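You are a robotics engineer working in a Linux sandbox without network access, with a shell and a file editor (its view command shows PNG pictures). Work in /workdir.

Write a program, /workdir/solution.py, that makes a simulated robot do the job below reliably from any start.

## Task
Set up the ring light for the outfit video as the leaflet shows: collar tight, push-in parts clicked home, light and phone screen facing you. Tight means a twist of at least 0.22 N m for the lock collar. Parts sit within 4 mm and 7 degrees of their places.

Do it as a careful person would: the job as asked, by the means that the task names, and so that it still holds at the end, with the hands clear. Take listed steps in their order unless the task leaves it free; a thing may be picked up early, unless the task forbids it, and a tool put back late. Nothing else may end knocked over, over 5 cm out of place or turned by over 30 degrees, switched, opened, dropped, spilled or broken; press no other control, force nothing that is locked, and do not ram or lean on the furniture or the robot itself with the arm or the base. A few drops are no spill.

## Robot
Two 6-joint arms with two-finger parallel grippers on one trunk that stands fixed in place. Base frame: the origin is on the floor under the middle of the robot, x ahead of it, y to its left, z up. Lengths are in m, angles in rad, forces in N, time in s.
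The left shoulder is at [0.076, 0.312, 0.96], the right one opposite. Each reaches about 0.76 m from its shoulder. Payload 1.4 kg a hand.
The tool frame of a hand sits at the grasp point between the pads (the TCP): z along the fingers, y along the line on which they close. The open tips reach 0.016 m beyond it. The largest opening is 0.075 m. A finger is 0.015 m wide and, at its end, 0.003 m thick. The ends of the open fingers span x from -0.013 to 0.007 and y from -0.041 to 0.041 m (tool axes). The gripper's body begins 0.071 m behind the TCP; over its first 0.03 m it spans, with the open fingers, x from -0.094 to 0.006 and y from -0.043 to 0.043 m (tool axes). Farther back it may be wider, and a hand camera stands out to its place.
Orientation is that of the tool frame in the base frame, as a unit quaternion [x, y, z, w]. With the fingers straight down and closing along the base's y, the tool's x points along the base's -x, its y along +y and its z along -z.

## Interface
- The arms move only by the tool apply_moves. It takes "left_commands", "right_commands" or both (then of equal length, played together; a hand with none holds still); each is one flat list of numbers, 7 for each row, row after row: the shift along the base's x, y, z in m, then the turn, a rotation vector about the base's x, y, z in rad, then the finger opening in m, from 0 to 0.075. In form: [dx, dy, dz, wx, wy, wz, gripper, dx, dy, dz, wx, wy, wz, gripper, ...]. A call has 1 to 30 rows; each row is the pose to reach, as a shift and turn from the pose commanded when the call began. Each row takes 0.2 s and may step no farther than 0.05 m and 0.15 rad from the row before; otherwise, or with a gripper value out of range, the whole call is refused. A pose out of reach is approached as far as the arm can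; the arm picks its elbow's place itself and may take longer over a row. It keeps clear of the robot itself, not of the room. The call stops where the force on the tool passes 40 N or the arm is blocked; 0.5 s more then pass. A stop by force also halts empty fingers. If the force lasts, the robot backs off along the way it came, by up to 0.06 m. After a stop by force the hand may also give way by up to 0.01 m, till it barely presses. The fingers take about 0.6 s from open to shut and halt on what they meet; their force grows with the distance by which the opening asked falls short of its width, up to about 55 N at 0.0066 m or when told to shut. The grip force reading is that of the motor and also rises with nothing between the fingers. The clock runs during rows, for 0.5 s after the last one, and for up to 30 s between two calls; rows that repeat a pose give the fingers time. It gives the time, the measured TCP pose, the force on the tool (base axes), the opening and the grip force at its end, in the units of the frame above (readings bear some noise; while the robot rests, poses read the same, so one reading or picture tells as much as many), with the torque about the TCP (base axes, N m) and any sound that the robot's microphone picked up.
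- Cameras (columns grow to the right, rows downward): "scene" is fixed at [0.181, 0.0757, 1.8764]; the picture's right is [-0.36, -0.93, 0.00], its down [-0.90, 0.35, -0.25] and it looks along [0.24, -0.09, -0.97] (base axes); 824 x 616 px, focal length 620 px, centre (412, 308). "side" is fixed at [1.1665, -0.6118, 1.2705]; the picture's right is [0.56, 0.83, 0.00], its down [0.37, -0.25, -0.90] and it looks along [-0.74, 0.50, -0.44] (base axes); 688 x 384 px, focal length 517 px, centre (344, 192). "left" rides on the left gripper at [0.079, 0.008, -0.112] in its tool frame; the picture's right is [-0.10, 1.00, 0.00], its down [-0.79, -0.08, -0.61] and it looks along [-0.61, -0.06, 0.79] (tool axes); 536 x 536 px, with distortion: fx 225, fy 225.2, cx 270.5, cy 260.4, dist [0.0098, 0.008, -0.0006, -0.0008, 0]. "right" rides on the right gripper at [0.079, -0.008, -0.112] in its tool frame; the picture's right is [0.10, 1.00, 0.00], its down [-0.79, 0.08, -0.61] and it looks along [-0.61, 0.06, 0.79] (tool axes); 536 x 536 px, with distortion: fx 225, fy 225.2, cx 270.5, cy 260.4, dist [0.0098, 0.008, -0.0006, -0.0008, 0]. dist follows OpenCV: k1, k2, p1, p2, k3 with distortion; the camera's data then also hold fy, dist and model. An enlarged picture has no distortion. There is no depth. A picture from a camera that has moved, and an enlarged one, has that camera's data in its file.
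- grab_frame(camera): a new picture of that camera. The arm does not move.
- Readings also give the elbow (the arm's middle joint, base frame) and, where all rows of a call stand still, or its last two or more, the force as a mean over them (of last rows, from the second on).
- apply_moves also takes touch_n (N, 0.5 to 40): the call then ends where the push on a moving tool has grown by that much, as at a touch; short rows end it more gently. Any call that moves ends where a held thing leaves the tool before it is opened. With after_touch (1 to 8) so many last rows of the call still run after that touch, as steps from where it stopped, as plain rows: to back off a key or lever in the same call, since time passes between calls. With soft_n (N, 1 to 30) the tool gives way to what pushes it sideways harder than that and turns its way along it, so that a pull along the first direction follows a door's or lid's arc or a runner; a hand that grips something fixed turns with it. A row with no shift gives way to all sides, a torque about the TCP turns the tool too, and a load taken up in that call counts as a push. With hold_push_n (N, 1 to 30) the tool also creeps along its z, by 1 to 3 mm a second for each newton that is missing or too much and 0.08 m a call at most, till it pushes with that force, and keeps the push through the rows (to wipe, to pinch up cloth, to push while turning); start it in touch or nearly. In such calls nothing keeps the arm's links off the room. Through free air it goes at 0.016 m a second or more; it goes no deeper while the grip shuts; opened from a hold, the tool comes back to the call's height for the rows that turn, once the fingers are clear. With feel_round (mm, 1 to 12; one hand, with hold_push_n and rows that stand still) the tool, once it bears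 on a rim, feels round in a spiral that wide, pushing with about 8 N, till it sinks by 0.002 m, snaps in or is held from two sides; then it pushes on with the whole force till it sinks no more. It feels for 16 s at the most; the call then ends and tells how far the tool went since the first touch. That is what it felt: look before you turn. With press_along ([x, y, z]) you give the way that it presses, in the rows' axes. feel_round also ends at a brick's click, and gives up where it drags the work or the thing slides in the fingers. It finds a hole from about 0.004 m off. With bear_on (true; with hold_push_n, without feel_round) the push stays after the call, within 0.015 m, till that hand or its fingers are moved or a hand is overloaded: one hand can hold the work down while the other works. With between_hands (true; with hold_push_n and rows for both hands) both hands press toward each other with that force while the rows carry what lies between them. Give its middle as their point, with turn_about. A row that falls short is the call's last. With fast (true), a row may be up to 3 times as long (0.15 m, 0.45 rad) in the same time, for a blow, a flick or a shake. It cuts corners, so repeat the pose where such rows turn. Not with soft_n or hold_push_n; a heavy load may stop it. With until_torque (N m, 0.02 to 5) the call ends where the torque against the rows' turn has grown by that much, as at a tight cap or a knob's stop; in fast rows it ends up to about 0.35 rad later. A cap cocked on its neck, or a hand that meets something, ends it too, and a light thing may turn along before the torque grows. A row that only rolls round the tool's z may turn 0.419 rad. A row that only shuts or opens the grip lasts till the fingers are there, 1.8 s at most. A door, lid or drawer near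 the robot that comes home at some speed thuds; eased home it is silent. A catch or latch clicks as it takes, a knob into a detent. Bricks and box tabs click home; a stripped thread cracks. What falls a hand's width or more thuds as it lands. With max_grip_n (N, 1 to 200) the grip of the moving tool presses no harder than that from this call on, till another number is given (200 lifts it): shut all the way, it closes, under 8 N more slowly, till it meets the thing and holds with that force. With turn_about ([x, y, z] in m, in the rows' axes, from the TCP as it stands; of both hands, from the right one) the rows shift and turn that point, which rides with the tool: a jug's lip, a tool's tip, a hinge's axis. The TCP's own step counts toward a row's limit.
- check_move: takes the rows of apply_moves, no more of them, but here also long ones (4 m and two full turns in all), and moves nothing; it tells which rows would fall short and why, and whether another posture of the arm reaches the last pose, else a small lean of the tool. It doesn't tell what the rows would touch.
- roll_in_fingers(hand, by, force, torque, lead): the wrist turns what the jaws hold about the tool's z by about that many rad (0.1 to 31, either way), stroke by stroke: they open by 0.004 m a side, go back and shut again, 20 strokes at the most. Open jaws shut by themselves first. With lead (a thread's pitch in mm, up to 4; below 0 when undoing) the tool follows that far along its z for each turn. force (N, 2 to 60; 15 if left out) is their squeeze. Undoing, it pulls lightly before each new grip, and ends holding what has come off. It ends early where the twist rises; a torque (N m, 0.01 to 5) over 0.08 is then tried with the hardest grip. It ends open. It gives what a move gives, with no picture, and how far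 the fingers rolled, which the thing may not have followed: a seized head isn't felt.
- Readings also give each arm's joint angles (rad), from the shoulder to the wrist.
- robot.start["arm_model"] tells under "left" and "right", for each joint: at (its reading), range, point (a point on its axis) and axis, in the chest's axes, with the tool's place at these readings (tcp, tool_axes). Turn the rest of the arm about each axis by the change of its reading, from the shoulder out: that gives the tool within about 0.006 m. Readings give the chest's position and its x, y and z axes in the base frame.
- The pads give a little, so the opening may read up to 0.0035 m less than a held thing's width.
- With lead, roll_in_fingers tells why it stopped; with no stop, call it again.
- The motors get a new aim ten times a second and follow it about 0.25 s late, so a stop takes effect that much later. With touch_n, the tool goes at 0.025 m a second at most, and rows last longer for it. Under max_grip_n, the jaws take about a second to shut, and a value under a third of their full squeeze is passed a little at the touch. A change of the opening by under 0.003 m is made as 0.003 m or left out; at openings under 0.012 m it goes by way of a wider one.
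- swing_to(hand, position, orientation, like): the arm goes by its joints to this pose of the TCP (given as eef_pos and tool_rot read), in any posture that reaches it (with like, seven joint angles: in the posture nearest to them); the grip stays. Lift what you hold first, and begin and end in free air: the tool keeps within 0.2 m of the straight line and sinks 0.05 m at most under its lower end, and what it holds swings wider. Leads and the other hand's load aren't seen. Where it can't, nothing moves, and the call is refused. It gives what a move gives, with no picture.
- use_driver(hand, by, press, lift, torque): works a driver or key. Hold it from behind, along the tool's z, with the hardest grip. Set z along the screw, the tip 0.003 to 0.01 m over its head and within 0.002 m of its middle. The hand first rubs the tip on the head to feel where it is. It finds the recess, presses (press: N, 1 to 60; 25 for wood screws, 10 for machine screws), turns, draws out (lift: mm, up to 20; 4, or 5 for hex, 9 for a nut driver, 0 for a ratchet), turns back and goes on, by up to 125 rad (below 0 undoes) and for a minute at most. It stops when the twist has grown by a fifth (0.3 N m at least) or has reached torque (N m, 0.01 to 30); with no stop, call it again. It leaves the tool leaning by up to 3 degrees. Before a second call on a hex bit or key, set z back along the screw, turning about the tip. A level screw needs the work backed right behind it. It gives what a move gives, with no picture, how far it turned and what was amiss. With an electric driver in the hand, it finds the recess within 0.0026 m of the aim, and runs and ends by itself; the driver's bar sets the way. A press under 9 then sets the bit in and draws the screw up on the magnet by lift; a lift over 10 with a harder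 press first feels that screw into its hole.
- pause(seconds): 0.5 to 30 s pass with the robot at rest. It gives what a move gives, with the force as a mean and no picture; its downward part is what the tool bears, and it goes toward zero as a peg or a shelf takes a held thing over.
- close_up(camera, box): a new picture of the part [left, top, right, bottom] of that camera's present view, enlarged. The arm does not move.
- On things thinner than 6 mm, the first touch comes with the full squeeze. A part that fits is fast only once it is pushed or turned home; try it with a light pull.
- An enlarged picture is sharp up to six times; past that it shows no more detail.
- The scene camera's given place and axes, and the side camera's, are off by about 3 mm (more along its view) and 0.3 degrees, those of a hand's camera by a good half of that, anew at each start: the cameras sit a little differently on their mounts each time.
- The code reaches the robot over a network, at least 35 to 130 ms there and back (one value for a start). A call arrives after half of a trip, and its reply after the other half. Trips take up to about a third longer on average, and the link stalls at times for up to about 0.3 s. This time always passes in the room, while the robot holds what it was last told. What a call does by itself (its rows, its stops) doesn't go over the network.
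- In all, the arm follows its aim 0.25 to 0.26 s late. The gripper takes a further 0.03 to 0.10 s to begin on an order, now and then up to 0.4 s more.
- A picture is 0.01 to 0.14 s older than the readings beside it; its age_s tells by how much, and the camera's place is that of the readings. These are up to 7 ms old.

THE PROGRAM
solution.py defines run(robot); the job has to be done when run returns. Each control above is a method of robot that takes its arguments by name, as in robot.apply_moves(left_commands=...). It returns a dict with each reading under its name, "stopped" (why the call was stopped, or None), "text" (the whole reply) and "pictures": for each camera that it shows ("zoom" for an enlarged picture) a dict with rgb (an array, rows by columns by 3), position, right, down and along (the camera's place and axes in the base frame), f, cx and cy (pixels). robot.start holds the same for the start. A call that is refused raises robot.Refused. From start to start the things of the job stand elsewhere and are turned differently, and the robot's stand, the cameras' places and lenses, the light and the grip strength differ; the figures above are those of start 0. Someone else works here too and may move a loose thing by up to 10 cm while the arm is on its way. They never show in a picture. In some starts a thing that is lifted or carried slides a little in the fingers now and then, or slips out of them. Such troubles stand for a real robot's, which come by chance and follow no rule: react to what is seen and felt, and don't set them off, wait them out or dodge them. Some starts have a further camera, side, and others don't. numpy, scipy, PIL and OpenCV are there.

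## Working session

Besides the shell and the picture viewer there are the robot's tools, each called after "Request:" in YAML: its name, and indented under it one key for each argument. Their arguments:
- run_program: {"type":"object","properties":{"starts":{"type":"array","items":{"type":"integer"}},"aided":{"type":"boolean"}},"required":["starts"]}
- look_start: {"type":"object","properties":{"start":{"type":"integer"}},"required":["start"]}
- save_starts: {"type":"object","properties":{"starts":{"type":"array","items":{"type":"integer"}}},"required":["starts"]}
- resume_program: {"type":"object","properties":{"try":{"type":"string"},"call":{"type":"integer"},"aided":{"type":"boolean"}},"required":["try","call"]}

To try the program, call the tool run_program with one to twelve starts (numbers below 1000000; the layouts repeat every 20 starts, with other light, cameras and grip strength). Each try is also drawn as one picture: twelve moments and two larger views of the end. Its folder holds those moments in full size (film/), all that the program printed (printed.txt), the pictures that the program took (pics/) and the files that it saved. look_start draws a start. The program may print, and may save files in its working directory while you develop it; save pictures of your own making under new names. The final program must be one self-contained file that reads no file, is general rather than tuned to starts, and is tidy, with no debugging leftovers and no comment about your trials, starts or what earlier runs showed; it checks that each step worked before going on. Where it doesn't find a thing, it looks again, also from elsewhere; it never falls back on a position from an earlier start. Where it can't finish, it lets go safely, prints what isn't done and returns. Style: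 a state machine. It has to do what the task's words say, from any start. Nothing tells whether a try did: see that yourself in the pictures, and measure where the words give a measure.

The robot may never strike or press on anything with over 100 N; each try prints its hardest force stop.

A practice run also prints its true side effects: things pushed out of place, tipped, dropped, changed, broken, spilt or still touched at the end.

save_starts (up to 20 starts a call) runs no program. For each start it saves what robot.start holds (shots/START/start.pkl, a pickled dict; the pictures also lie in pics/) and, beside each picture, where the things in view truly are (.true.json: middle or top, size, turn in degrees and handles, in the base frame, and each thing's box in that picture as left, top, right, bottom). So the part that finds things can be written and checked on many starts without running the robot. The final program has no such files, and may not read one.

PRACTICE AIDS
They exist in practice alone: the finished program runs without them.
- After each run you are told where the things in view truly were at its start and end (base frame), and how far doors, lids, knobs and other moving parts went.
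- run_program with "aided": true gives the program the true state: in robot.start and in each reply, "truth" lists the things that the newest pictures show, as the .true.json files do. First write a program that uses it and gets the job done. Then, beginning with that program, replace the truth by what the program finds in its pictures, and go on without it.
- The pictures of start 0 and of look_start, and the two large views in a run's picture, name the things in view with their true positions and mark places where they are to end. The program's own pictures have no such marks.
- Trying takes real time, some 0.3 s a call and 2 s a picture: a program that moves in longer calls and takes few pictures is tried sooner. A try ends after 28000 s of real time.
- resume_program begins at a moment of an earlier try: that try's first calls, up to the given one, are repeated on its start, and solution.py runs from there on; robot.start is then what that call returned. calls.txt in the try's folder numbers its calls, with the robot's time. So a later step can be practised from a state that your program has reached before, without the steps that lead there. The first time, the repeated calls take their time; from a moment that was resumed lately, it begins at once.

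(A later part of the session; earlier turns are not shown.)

View /workdir/runs/002_start0/z0.png

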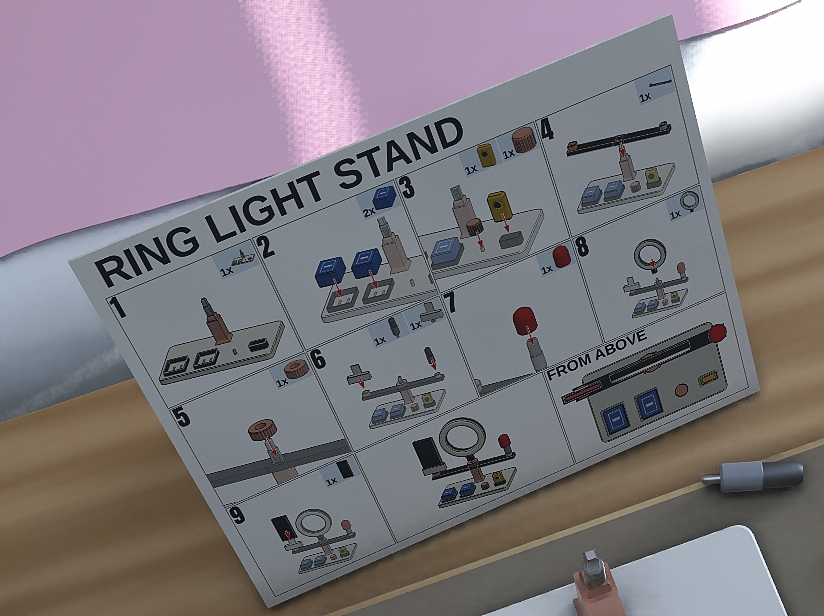

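View /workdir/runs/002_start0/z1.png

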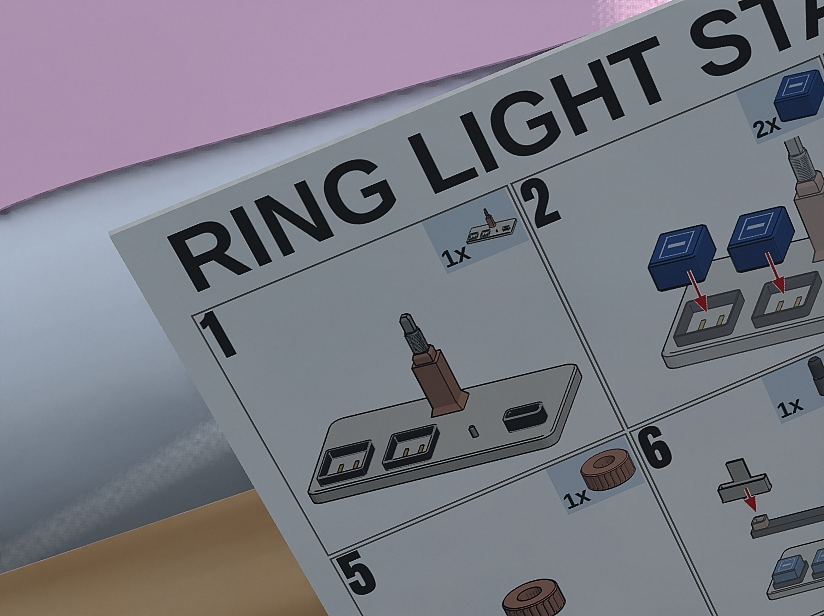

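View /workdir/runs/002_start0/z3.png

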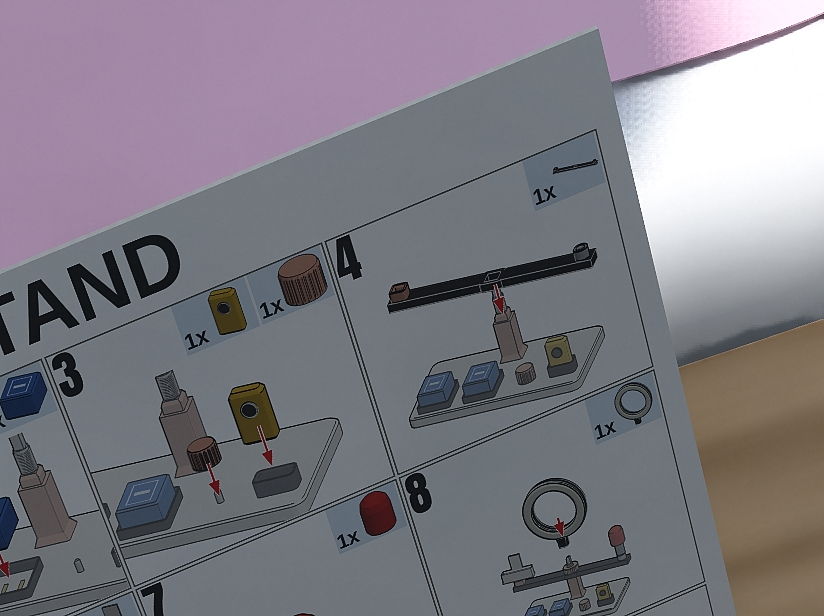

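View /workdir/runs/002_start0/z4.png

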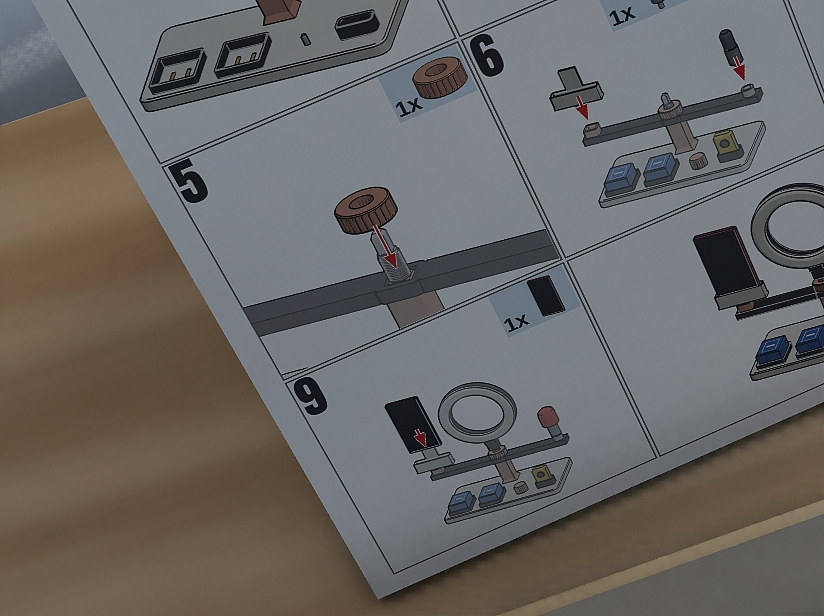

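View /workdir/runs/002_start0/z6.png

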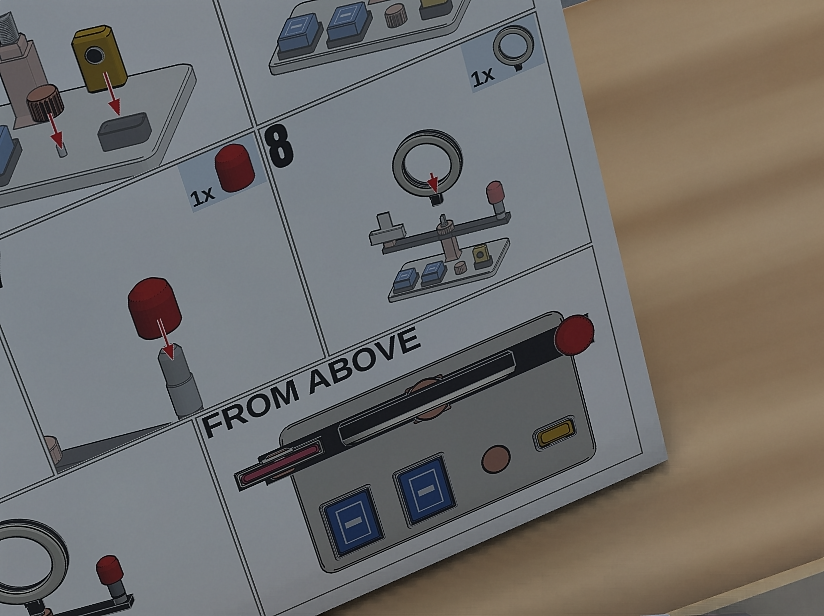

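View /workdir/runs/002_start0/z7.png

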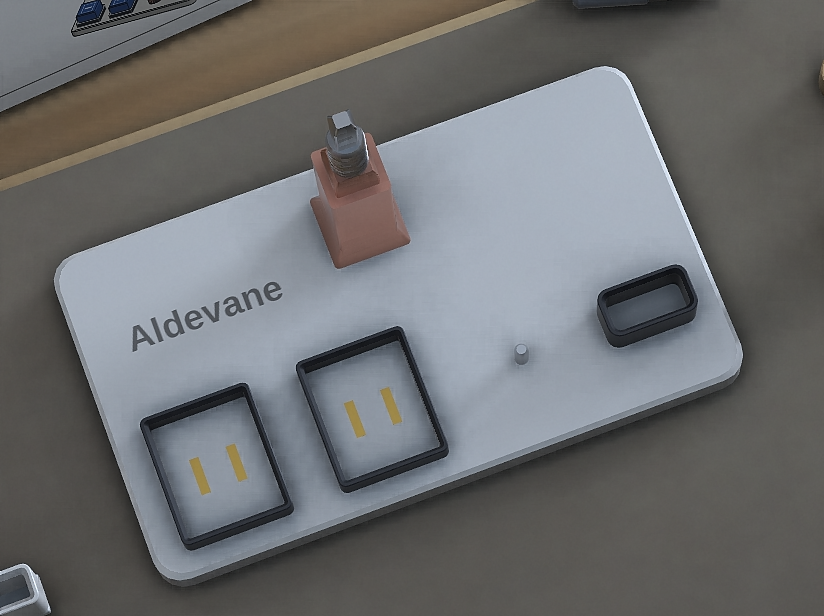

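View /workdir/runs/002_start0/z8.png

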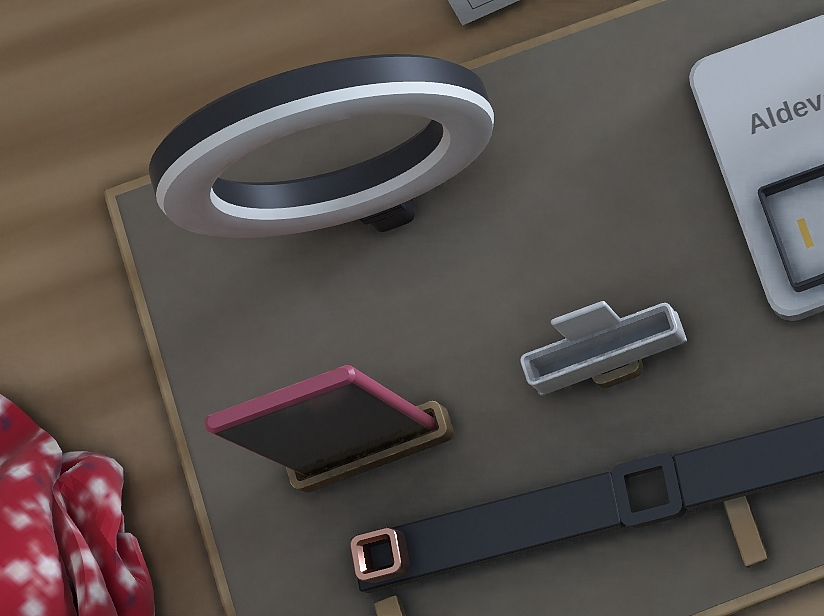

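View /workdir/runs/002_start0/z9.png

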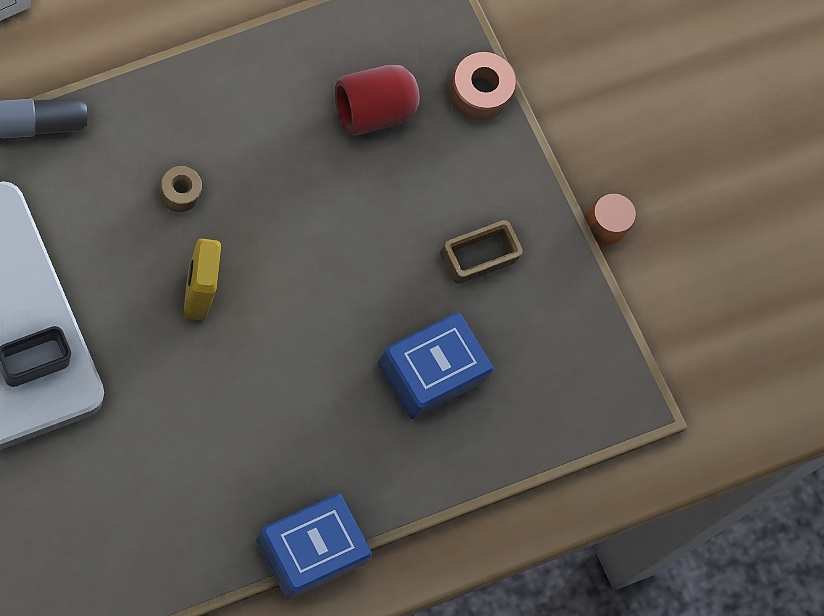

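View /workdir/runs/002_start0/z10.png

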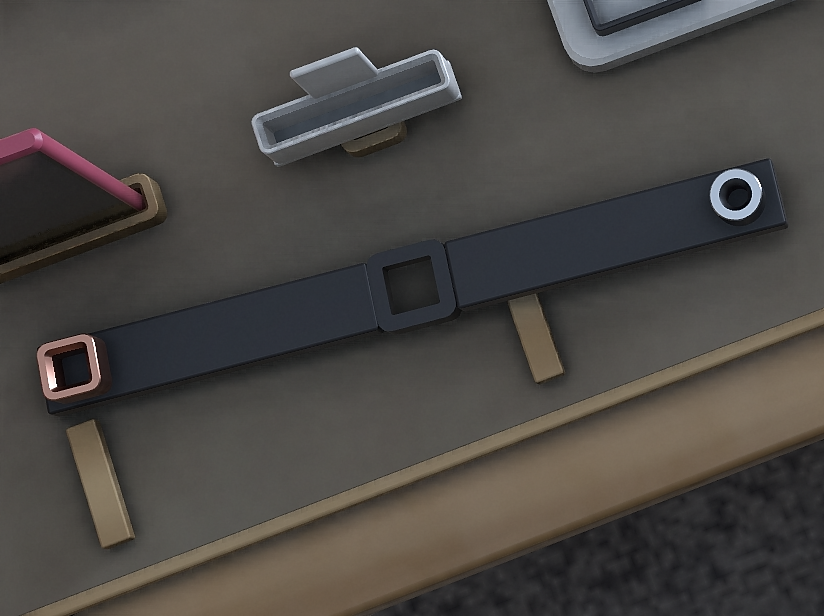

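```bash
cd /workdir; python3 - <<'E'
import pickle,json
for i in range(20):
    s=pickle.load(open(f'shots/{i}/start.pkl','rb'))
    t=json.load(open(f'shots/{i}/pics/000_scene.true.json'))
    if i==0: print(str(t)[:700]); print(s.keys())
    print('---',i,list(s['pictures']),s['chest position'],s['chest axes'][0], s['pictures']['scene']['position'], s['pictures']['scene']['f'], s['pictures']['scene']['rgb'].shape)
    L=t if isinstance(t,list) else t.get('things',t)
    print('; '.join(f"{o['name'][-8:]} {o['centre']} {o.get('yaw')}/{o.get('tilt')}" for o in L))
E
```

```text
{'time_s': 0.0, 'things': [{'name': 'light stand base', 'centre': [0.545, 0.0, 0.793], 'size': [0.26, 0.15, 0.129], 'yaw': -90.0, 'tilt': 0, 'foot_top_z': [0.729, 0.858], 'box': [302, 215, 453, 329]}, {'name': 'shutter remote', 'centre': [0.517, -0.205, 0.755], 'size': [0.032, 0.014, 0.052], 'yaw': 151.0, 'tilt': 0, 'foot_top_z': [0.729, 0.781], 'box': [476, 232, 488, 256]}, {'name': 'crossbar', 'centre': [0.411, 0.218, 0.749], 'size': [0.302, 0.032, 0.026], 'yaw': -97.0, 'tilt': 3, 'foot_top_z': [0.729, 0.768], 'box': [208, 347, 372, 404]}, {'name': 'phone', 'centre': [0.485, 0.345, 0.8], 'size': [0.07, 0.008, 0.142], 'yaw': -90.0, 'tilt': 0, 'foot_top_z': [0.729, 0.871], 'box': [168, 341, 
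dict_keys(['stopped', 'text', 'clock', 'left_eef_pos', 'left_tool_rot', 'left_ft_force', 'left_ft_torque', 'left_width', 'left_grasp_force', 'left_joint angles', 'left_elbow', 'right_eef_pos', 'right_tool_rot', 'right_ft_force', 'right_ft_torque', 'right_width', 'right_grasp_force', 'right_joint angles', 'right_elbow', 'chest position', 'chest axes', 'pictures', 'arm_model'])
--- 0 ['scene', 'right', 'left', 'side'] [0.0, -0.0, 0.9601] [1.0, -0.0002, 0.0] [0.181  0.0757 1.8764] 620.5 (616, 824, 3)
and base [0.545, 0.0, 0.793] -90.0/0; r remote [0.517, -0.205, 0.755] 151.0/0; crossbar [0.411, 0.218, 0.749] -97.0/3; phone [0.485, 0.345, 0.8] -90.0/0; ery pack [0.351, -0.205, 0.742] -176.0/0; ery pack [0.424, -0.313, 0.742] 6.0/0; mer knob [0.473, -0.453, 0.729] 111.0/0; k collar [0.576, -0.414, 0.737] 168.0/0; ng light [0.605, 0.3, 0.82] -90.0/0; e cradle [0.486, 0.215, 0.768] -90.0/0; crophone [0.654, -0.147, 0.74] -107.0/90; ndshield [0.587, -0.35, 0.747] -20.0/90; l shorts [0.459, 0.569, 0.754] None/None
--- 1 ['scene', 'right', 'left', 'side'] [-0.0, 0.0001, 0.9602] [1.0, -0.0002, 0.0] [ 0.6681 -0.1397  1.8694] 739.2 (616, 824, 3)
and base [0.469, -0.177, 0.793] 172.0/0; r remote [0.732, -0.355, 0.727] 121.0/90; crossbar [0.317, 0.194, 0.737] 91.0/17; phone [0.479, 0.232, 0.8] -89.0/0; ery pack [0.351, -0.491, 0.742] -118.0/0; ery pack [0.361, -0.422, 0.742] -5.0/0; mer knob [0.515, -0.319, 0.738] -176.0/0; k collar [0.554, -0.497, 0.737] -78.0/0; ng light [0.6, 0.189, 0.82] -89.0/0; e cradle [0.481, 0.102, 0.768] -89.0/0; crophone [0.501, -0.54, 0.74] 142.0/90; ndshield [0.373, -0.34, 0.747] 131.0/90; lt board [0.503, -0.113, 0.731] -89.0/0
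--- 2 ['scene', 'right', 'left', 'side'] [-0.0001, -0.0002, 0.9599] [1.0, -0.0002, 0.0] [ 0.2423 -0.1256  1.8201] 784.0 (616, 824, 3)
and base [0.568, -0.028, 0.793] 84.0/0; r remote [0.518, -0.27, 0.755] 30.0/0; crossbar [0.363, 0.024, 0.745] 75.0/14; phone [0.515, 0.307, 0.8] -93.0/0; ery pack [0.416, -0.253, 0.742] -175.0/0; ery pack [0.402, -0.356, 0.742] 80.0/0; mer knob [0.326, -0.347, 0.734] -30.0/30; k collar [0.509, -0.483, 0.736] 127.0/28; ng light [0.633, 0.256, 0.82] -93.0/0; e cradle [0.509, 0.177, 0.768] -93.0/0; crophone [0.697, -0.26, 0.731] 29.0/90; ndshield [0.53, -0.343, 0.747] -74.0/90; lt board [0.517, -0.039, 0.731] -93.0/0
--- 3 ['scene', 'right', 'left', 'side'] [0.0, -0.0, 0.9599] [1.0, -0.0002, 0.0] [ 0.2661 -0.2644  1.8126] 734.2 (616, 824, 3)
and base [0.462, -0.145, 0.793] 170.0/0; r remote [0.53, -0.46, 0.755] -169.0/0; crossbar [0.372, 0.122, 0.749] 111.0/3; phone [0.471, 0.259, 0.8] -89.0/0; ery pack [0.331, -0.356, 0.74] -2.0/22; ery pack [0.472, -0.361, 0.742] 51.0/0; mer knob [0.644, -0.452, 0.738] -16.0/0; k collar [0.361, -0.458, 0.737] -106.0/0; ng light [0.592, 0.217, 0.82] -89.0/0; e cradle [0.474, 0.129, 0.768] -89.0/0; crophone [0.416, -0.522, 0.74] 154.0/90; ndshield [0.637, -0.308, 0.747] 170.0/90; lt board [0.498, -0.085, 0.731] -89.0/0
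--- 4 ['scene', 'right', 'left', 'side'] [0.0001, -0.0003, 0.9599] [1.0, -0.0002, 0.0] [-0.1006  0.1964  2.0827] 846.2 (616, 824, 3)
and base [0.495, 0.0, 0.793] -90.0/0; r remote [0.327, -0.32, 0.755] -30.0/0; crossbar [0.338, 0.123, 0.748] 107.0/2; phone [0.435, 0.345, 0.8] -90.0/0; ery pack [0.414, -0.451, 0.74] 54.0/14; ery pack [0.497, -0.357, 0.742] 101.0/0; mer knob [0.265, -0.186, 0.729] -138.0/0; k collar [0.331, -0.39, 0.737] -89.0/0; ng light [0.555, 0.3, 0.82] -90.0/0; e cradle [0.436, 0.215, 0.768] -90.0/0; crophone [0.611, -0.158, 0.74] 170.0/90; ndshield [0.595, -0.288, 0.747] 113.0/90; lt board [0.455, 0.0, 0.731] -90.0/0; l shorts [0.409, 0.569, 0.754] None/None
--- 5 ['scene', 'right', 'left', 'side'] [-0.0001, -0.0, 0.96] [1.0, -0.0002, 0.0] [ 0.1996 -0.393   1.7391] 696.6 (616, 824, 3)
and base [0.585, -0.148, 0.793] -90.0/0; r remote [0.581, -0.307, 0.755] 82.0/0; crossbar [0.382, 0.054, 0.742] -91.0/0; phone [0.525, 0.197, 0.8] -90.0/0; ery pack [0.455, -0.293, 0.742] -123.0/0; ery pack [0.565, -0.528, 0.742] -173.0/0; mer knob [0.467, -0.505, 0.738] -50.0/0; k collar [0.564, -0.391, 0.737] 167.0/0; ng light [0.645, 0.152, 0.82] -90.0/0; e cradle [0.525, 0.067, 0.768] -90.0/0; crophone [0.516, -0.31, 0.74] -165.0/90; ndshield [0.634, -0.513, 0.747] 108.0/90; lt board [0.545, -0.148, 0.731] -90.0/0
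--- 6 ['scene', 'right', 'left', 'side'] [-0.0, -0.0, 0.9599] [1.0, -0.0002, 0.0] [0.2371 0.0875 1.8264] 656.5 (616, 824, 3)
and base [0.545, -0.15, 0.793] -90.0/0; r remote [0.494, -0.429, 0.755] -27.0/0; crossbar [0.396, 0.147, 0.75] 98.0/0; phone [0.485, 0.195, 0.8] -90.0/0; ery pack [0.426, -0.543, 0.742] -65.0/0; ery pack [0.569, -0.336, 0.742] -51.0/0; mer knob [0.373, -0.29, 0.738] -55.0/0; k collar [0.441, -0.372, 0.737] -115.0/0; ng light [0.605, 0.15, 0.82] -90.0/0; e cradle [0.486, 0.065, 0.768] -90.0/0; crophone [0.654, -0.502, 0.74] -95.0/90; ndshield [0.569, -0.426, 0.747] -3.0/90; lt board [0.505, -0.15, 0.731] -90.0/0
--- 7 ['scene', 'right', 'left', 'side'] [-0.0001, 0.0, 0.9601] [1.0, -0.0002, 0.0] [ 0.2969 -0.2812  1.8237] 593.2 (616, 824, 3)
and base [0.514, 0.008, 0.793] 25.0/0; r remote [0.742, -0.155, 0.747] -178.0/54; crossbar [0.38, 0.299, 0.744] -79.0/16; phone [0.525, 0.349, 0.8] -90.0/0; ery pack [0.471, -0.198, 0.742] -168.0/0; ery pack [0.472, -0.399, 0.742] 60.0/0; mer knob [0.388, -0.17, 0.738] -94.0/0; k collar [0.598, -0.309, 0.737] 177.0/0; ng light [0.645, 0.305, 0.82] -90.0/0; e cradle [0.526, 0.219, 0.768] -90.0/0; crophone [0.505, -0.452, 0.735] 12.0/78; ndshield [0.659, -0.264, 0.747] -97.0/89; l shorts [0.509, 0.569, 0.754] None/None; lt board [0.546, 0.005, 0.731] -90.0/0
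--- 8 ['scene', 'right', 'left', 'side'] [-0.0002, -0.0001, 0.9602] [1.0, -0.0002, 0.0] [0.2839 0.334  2.18  ] 768.0 (616, 824, 3)
and base [0.54, 0.004, 0.793] -91.0/0; r remote [0.653, -0.258, 0.755] 67.0/0; crossbar [0.371, 0.308, 0.75] -92.0/0; phone [0.488, 0.35, 0.8] -91.0/0; ery pack [0.518, -0.183, 0.742] 42.0/0; ery pack [0.447, -0.488, 0.733] -25.0/0; mer knob [0.312, -0.152, 0.729] 129.0/0; k collar [0.383, -0.363, 0.737] 33.0/0; ng light [0.608, 0.303, 0.82] -91.0/0; e cradle [0.486, 0.22, 0.768] -91.0/0; crophone [0.642, -0.214, 0.74] 0.0/90; ndshield [0.595, -0.374, 0.747] -137.0/90; lt board [0.5, 0.005, 0.731] -91.0/0; l shorts [0.459, 0.569, 0.754] None/None
--- 9 ['scene', 'right', 'left', 'side'] [0.0001, 0.0001, 0.9602] [1.0, -0.0002, 0.0] [ 0.7056 -0.145   1.8573] 640.4 (616, 824, 3)
and base [0.55, 0.063, 0.792] 1.0/1; r remote [0.342, -0.333, 0.755] -171.0/0; crossbar [0.365, 0.265, 0.75] -90.0/0; phone [0.467, 0.34, 0.8] -90.0/0; ery pack [0.465, -0.191, 0.742] 19.0/0; ery pack [0.354, -0.396, 0.742] 166.0/0; mer knob [0.478, -0.332, 0.738] 91.0/0; k collar [0.579, -0.144, 0.737] 128.0/0; ng light [0.587, 0.296, 0.82] -90.0/0; e cradle [0.468, 0.21, 0.768] -90.0/0; crophone [0.561, -0.382, 0.74] 177.0/90; ndshield [0.615, -0.492, 0.738] 157.0/89; lt board [0.489, -0.005, 0.731] -90.0/0; l shorts [0.459, 0.569, 0.754] None/None
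--- 10 ['scene', 'right', 'left', 'side'] [-0.0001, -0.0002, 0.9601] [1.0, -0.0002, 0.0] [ 0.2544 -0.0642  1.8129] 677.0 (616, 824, 3)
and base [0.545, -0.05, 0.793] -90.0/0; r remote [0.57, -0.394, 0.755] 36.0/0; crossbar [0.414, 0.003, 0.746] 96.0/2; phone [0.485, 0.295, 0.8] -90.0/0; ery pack [0.321, -0.305, 0.738] 3.0/16; ery pack [0.654, -0.255, 0.742] 10.0/0; mer knob [0.386, -0.203, 0.738] 149.0/0; k collar [0.46, -0.378, 0.737] 178.0/0; ng light [0.605, 0.25, 0.82] -90.0/0; e cradle [0.486, 0.165, 0.768] -90.0/0; crophone [0.508, -0.473, 0.74] 151.0/90; ndshield [0.389, -0.258, 0.747] -69.0/90; lt board [0.505, -0.05, 0.731] -90.0/0
--- 11 ['scene', 'right', 'left', 'side'] [-0.0001, -0.0, 0.96] [1.0, -0.0002, 0.0] [0.2403 0.1388 1.8627] 621.2 (616, 824, 3)
and base [0.506, -0.062, 0.793] -18.0/0; r remote [0.438, -0.209, 0.755] 170.0/0; crossbar [0.322, 0.283, 0.733] 89.0/0; phone [0.485, 0.345, 0.8] -90.0/0; ery pack [0.686, -0.267, 0.739] 113.0/12; ery pack [0.513, -0.308, 0.742] -178.0/0; mer knob [0.653, -0.204, 0.738] -158.0/0; k collar [0.549, -0.394, 0.737] -122.0/0; ng light [0.605, 0.3, 0.82] -90.0/0; e cradle [0.486, 0.215, 0.768] -90.0/0; crophone [0.316, -0.258, 0.731] 111.0/90; ndshield [0.456, -0.52, 0.738] 66.0/89; lt board [0.505, 0.0, 0.731] -90.0/0
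--- 12 ['scene', 'right', 'left', 'side'] [0.0001, 0.0001, 0.9602] [1.0, -0.0002, 0.0] [ 0.1511 -0.1727  1.7955] 678.0 (616, 824, 3)
and base [0.49, -0.114, 0.793] -1.0/0; r remote [0.674, -0.446, 0.755] -144.0/0; crossbar [0.392, 0.186, 0.75] -89.0/0; phone [0.493, 0.262, 0.8] -89.0/0; ery pack [0.528, -0.334, 0.742] 176.0/0; ery pack [0.423, -0.251, 0.742] -145.0/0; mer knob [0.521, -0.25, 0.738] 119.0/0; k collar [0.563, -0.424, 0.737] -44.0/0; ng light [0.614, 0.219, 0.82] -89.0/0; e cradle [0.495, 0.132, 0.768] -89.0/0; crophone [0.336, -0.422, 0.731] -175.0/90; ndshield [0.528, -0.552, 0.738] -166.0/89; lt board [0.517, -0.082, 0.731] -89.0/0; l shorts [0.459, 0.469, 0.754] None/None
--- 13 ['scene', 'right', 'left', 'side'] [0.0001, 0.0002, 0.9602] [1.0, -0.0002, 0.0] [0.7301 0.1067 1.7706] 763.3 (616, 824, 3)
and base [0.503, -0.053, 0.793] 10.0/0; r remote [0.438, -0.408, 0.755] 7.0/0; crossbar [0.327, 0.274, 0.75] -87.0/0; phone [0.426, 0.353, 0.8] -87.0/0; ery pack [0.504, -0.221, 0.742] 174.0/0; ery pack [0.35, -0.342, 0.742] -152.0/0; mer knob [0.571, -0.219, 0.738] 30.0/0; k collar [0.314, -0.13, 0.737] 129.0/0; ng light [0.548, 0.314, 0.82] -87.0/0; e cradle [0.432, 0.223, 0.768] -87.0/0; crophone [0.494, -0.331, 0.74] 57.0/90; ndshield [0.633, -0.313, 0.746] 83.0/87; lt board [0.461, 0.009, 0.731] -87.0/0
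--- 14 ['scene', 'right', 'left', 'side'] [-0.0001, 0.0001, 0.9601] [1.0, -0.0002, 0.0] [ 0.5401 -0.0922  1.8969] 578.5 (616, 824, 3)
and base [0.515, -0.021, 0.793] -8.0/0; r remote [0.419, -0.207, 0.755] 54.0/0; crossbar [0.415, 0.296, 0.75] -83.0/0; phone [0.507, 0.393, 0.8] -92.0/0; ery pack [0.376, -0.298, 0.742] -49.0/0; ery pack [0.625, -0.151, 0.742] 90.0/0; mer knob [0.415, -0.368, 0.738] 65.0/0; k collar [0.559, -0.341, 0.737] 6.0/0; ng light [0.625, 0.344, 0.82] -92.0/0; e cradle [0.503, 0.263, 0.768] -92.0/0; crophone [0.563, -0.495, 0.731] 121.0/90; ndshield [0.538, -0.275, 0.747] -124.0/90; lt board [0.515, 0.047, 0.731] -92.0/0
--- 15 ['scene', 'right', 'left', 'side'] [-0.0, -0.0001, 0.9599] [1.0, -0.0002, 0.0] [ 0.7516 -0.083   2.1402] 846.2 (616, 824, 3)
and base [0.496, -0.064, 0.793] -89.0/0; r remote [0.606, -0.432, 0.755] 43.0/0; crossbar [0.337, 0.028, 0.747] 82.0/2; phone [0.428, 0.28, 0.8] -89.0/0; ery pack [0.612, -0.272, 0.742] 149.0/0; ery pack [0.427, -0.492, 0.742] -91.0/0; mer knob [0.448, -0.319, 0.738] 74.0/0; k collar [0.277, -0.252, 0.732] 154.0/14; ng light [0.549, 0.237, 0.82] -89.0/0; e cradle [0.431, 0.15, 0.768] -89.0/0; crophone [0.34, -0.363, 0.74] -2.0/90; ndshield [0.404, -0.382, 0.747] 68.0/90; lt board [0.456, -0.065, 0.731] -89.0/0
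--- 16 ['scene', 'right', 'left', 'side'] [-0.0001, -0.0001, 0.96] [1.0, 0.0, 0.0] [0.599  0.1128 1.8414] 739.2 (616, 824, 3)
and base [0.504, 0.057, 0.793] -172.0/0; r remote [0.483, -0.265, 0.755] 17.0/0; crossbar [0.415, 0.438, 0.742] -3.0/0; phone [0.428, 0.353, 0.8] -88.0/0; ery pack [0.337, -0.159, 0.742] -4.0/0; ery pack [0.377, -0.387, 0.742] -10.0/0; mer knob [0.496, -0.173, 0.738] 27.0/0; k collar [0.54, -0.404, 0.737] 169.0/0; ng light [0.55, 0.311, 0.82] -88.0/0; e cradle [0.432, 0.223, 0.768] -88.0/0; crophone [0.342, -0.28, 0.74] 79.0/90; ndshield [0.489, -0.353, 0.747] -67.0/89; lt board [0.458, 0.008, 0.731] -88.0/0
--- 17 ['scene', 'right', 'left', 'side'] [0.0, -0.0, 0.9601] [1.0, -0.0002, 0.0] [ 0.1085 -0.2295  1.8559] 694.4 (616, 824, 3)
and base [0.492, -0.043, 0.792] -178.0/1; r remote [0.672, -0.389, 0.755] -83.0/0; crossbar [0.433, 0.22, 0.75] -90.0/0; phone [0.535, 0.295, 0.8] -90.0/0; ery pack [0.577, -0.508, 0.738] -87.0/17; ery pack [0.448, -0.202, 0.742] 176.0/0; mer knob [0.366, -0.324, 0.729] 151.0/0; k collar [0.725, -0.266, 0.735] -148.0/25; ng light [0.655, 0.25, 0.82] -90.0/0; e cradle [0.536, 0.165, 0.768] -90.0/0; crophone [0.715, -0.33, 0.74] -16.0/90; ndshield [0.454, -0.42, 0.747] -50.0/90; l shorts [0.509, 0.519, 0.754] None/None
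--- 18 ['scene', 'right', 'left', 'side'] [0.0, 0.0, 0.9598] [1.0, -0.0002, 0.0] [ 0.6778 -0.1959  2.147 ] 846.2 (616, 824, 3)
and base [0.535, -0.096, 0.793] -89.0/0; r remote [0.762, -0.326, 0.746] -93.0/0; crossbar [0.419, 0.015, 0.742] -87.0/0; phone [0.47, 0.248, 0.8] -89.0/0; ery pack [0.592, -0.476, 0.742] 52.0/0; ery pack [0.474, -0.413, 0.742] 163.0/0; mer knob [0.315, -0.32, 0.733] 93.0/88; k collar [0.411, -0.502, 0.737] 112.0/0; ng light [0.591, 0.205, 0.82] -89.0/0; e cradle [0.472, 0.118, 0.768] -89.0/0; crophone [0.533, -0.275, 0.74] -35.0/90; ndshield [0.449, -0.272, 0.747] 144.0/90; lt board [0.495, -0.096, 0.731] -89.0/0; l shorts [0.459, 0.469, 0.754] None/None
--- 19 ['scene', 'right', 'left', 'side'] [0.0001, 0.0001, 0.9598] [1.0, 0.0, 0.0] [ 0.2445 -0.0845  1.8393] 576.3 (616, 824, 3)
and base [0.523, 0.012, 0.793] 7.0/0; r remote [0.506, -0.413, 0.755] -66.0/0; crossbar [0.318, 0.127, 0.733] 92.0/0; phone [0.485, 0.345, 0.8] -90.0/0; ery pack [0.657, -0.132, 0.742] -3.0/0; ery pack [0.594, -0.407, 0.742] 110.0/0; mer knob [0.355, -0.299, 0.738] -74.0/0; k collar [0.51, -0.485, 0.728] 100.0/0; ng light [0.605, 0.3, 0.82] -90.0/0; e cradle [0.486, 0.215, 0.768] -90.0/0; crophone [0.629, -0.291, 0.74] 96.0/90; ndshield [0.55, -0.175, 0.747] 173.0/90; lt board [0.505, 0.0, 0.731] -90.0/0
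```

Request:
look_start:
  start: 1

```text
clock: 0.0
left_eef_pos: [0.2708, 0.0528, 0.9558]
left_tool_rot: [0.002, 1.0, -0.003, 0.009]
left_ft_force: [0.8, -0.2, -0.5]
left_ft_torque: [-0.02, 0.01, -0.01]
left_width: 0.075
left_grasp_force: 0.0
left_joint angles: [0.777, 0.304, 0.0, 1.567, 1.253, 1.581, 0.771]
left_elbow: [0.131, 0.2311, 1.2121]
right_eef_pos: [0.2784, -0.1834, 1.0203]
right_tool_rot: [-0.001, 1.0, 0.009, 0.003]
right_ft_force: [-0.8, -0.5, 0.0]
right_ft_torque: [0.02, 0.03, 0.02]
right_width: 0.075
right_grasp_force: 0.1
right_joint angles: [0.41, 0.056, 0.0, 1.607, 1.466, 1.557, 0.408]
right_elbow: [0.092, -0.2861, 1.2241]
chest position: [-0.0, 0.0001, 0.9602]
chest axes: [[1.0, -0.0002, 0.0], [0.0002, 1.0, 0.0], [0.0, 0.0, 1.0]]
pictures: runs/003_start1/pics/000_scene.png, runs/003_start1/pics/000_right.png, runs/003_start1/pics/000_left.png, runs/003_start1/pics/000_side.png
```

```bash
cd /workdir; mkdir -p v; python3 - <<'E'
import pickle,numpy as np
from PIL import Image
for g in range(5):
    W=Image.new('RGB',(1648,1232))
    for k in range(4):
        s=pickle.load(open(f'shots/{g*4+k}/start.pkl','rb'))
        W.paste(Image.fromarray(s['pictures']['scene']['rgb']),((k%2)*824,(k//2)*616))
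    W.save(f'v/m{g}.jpg',quality=90)
E
```

```text
(no output)
```

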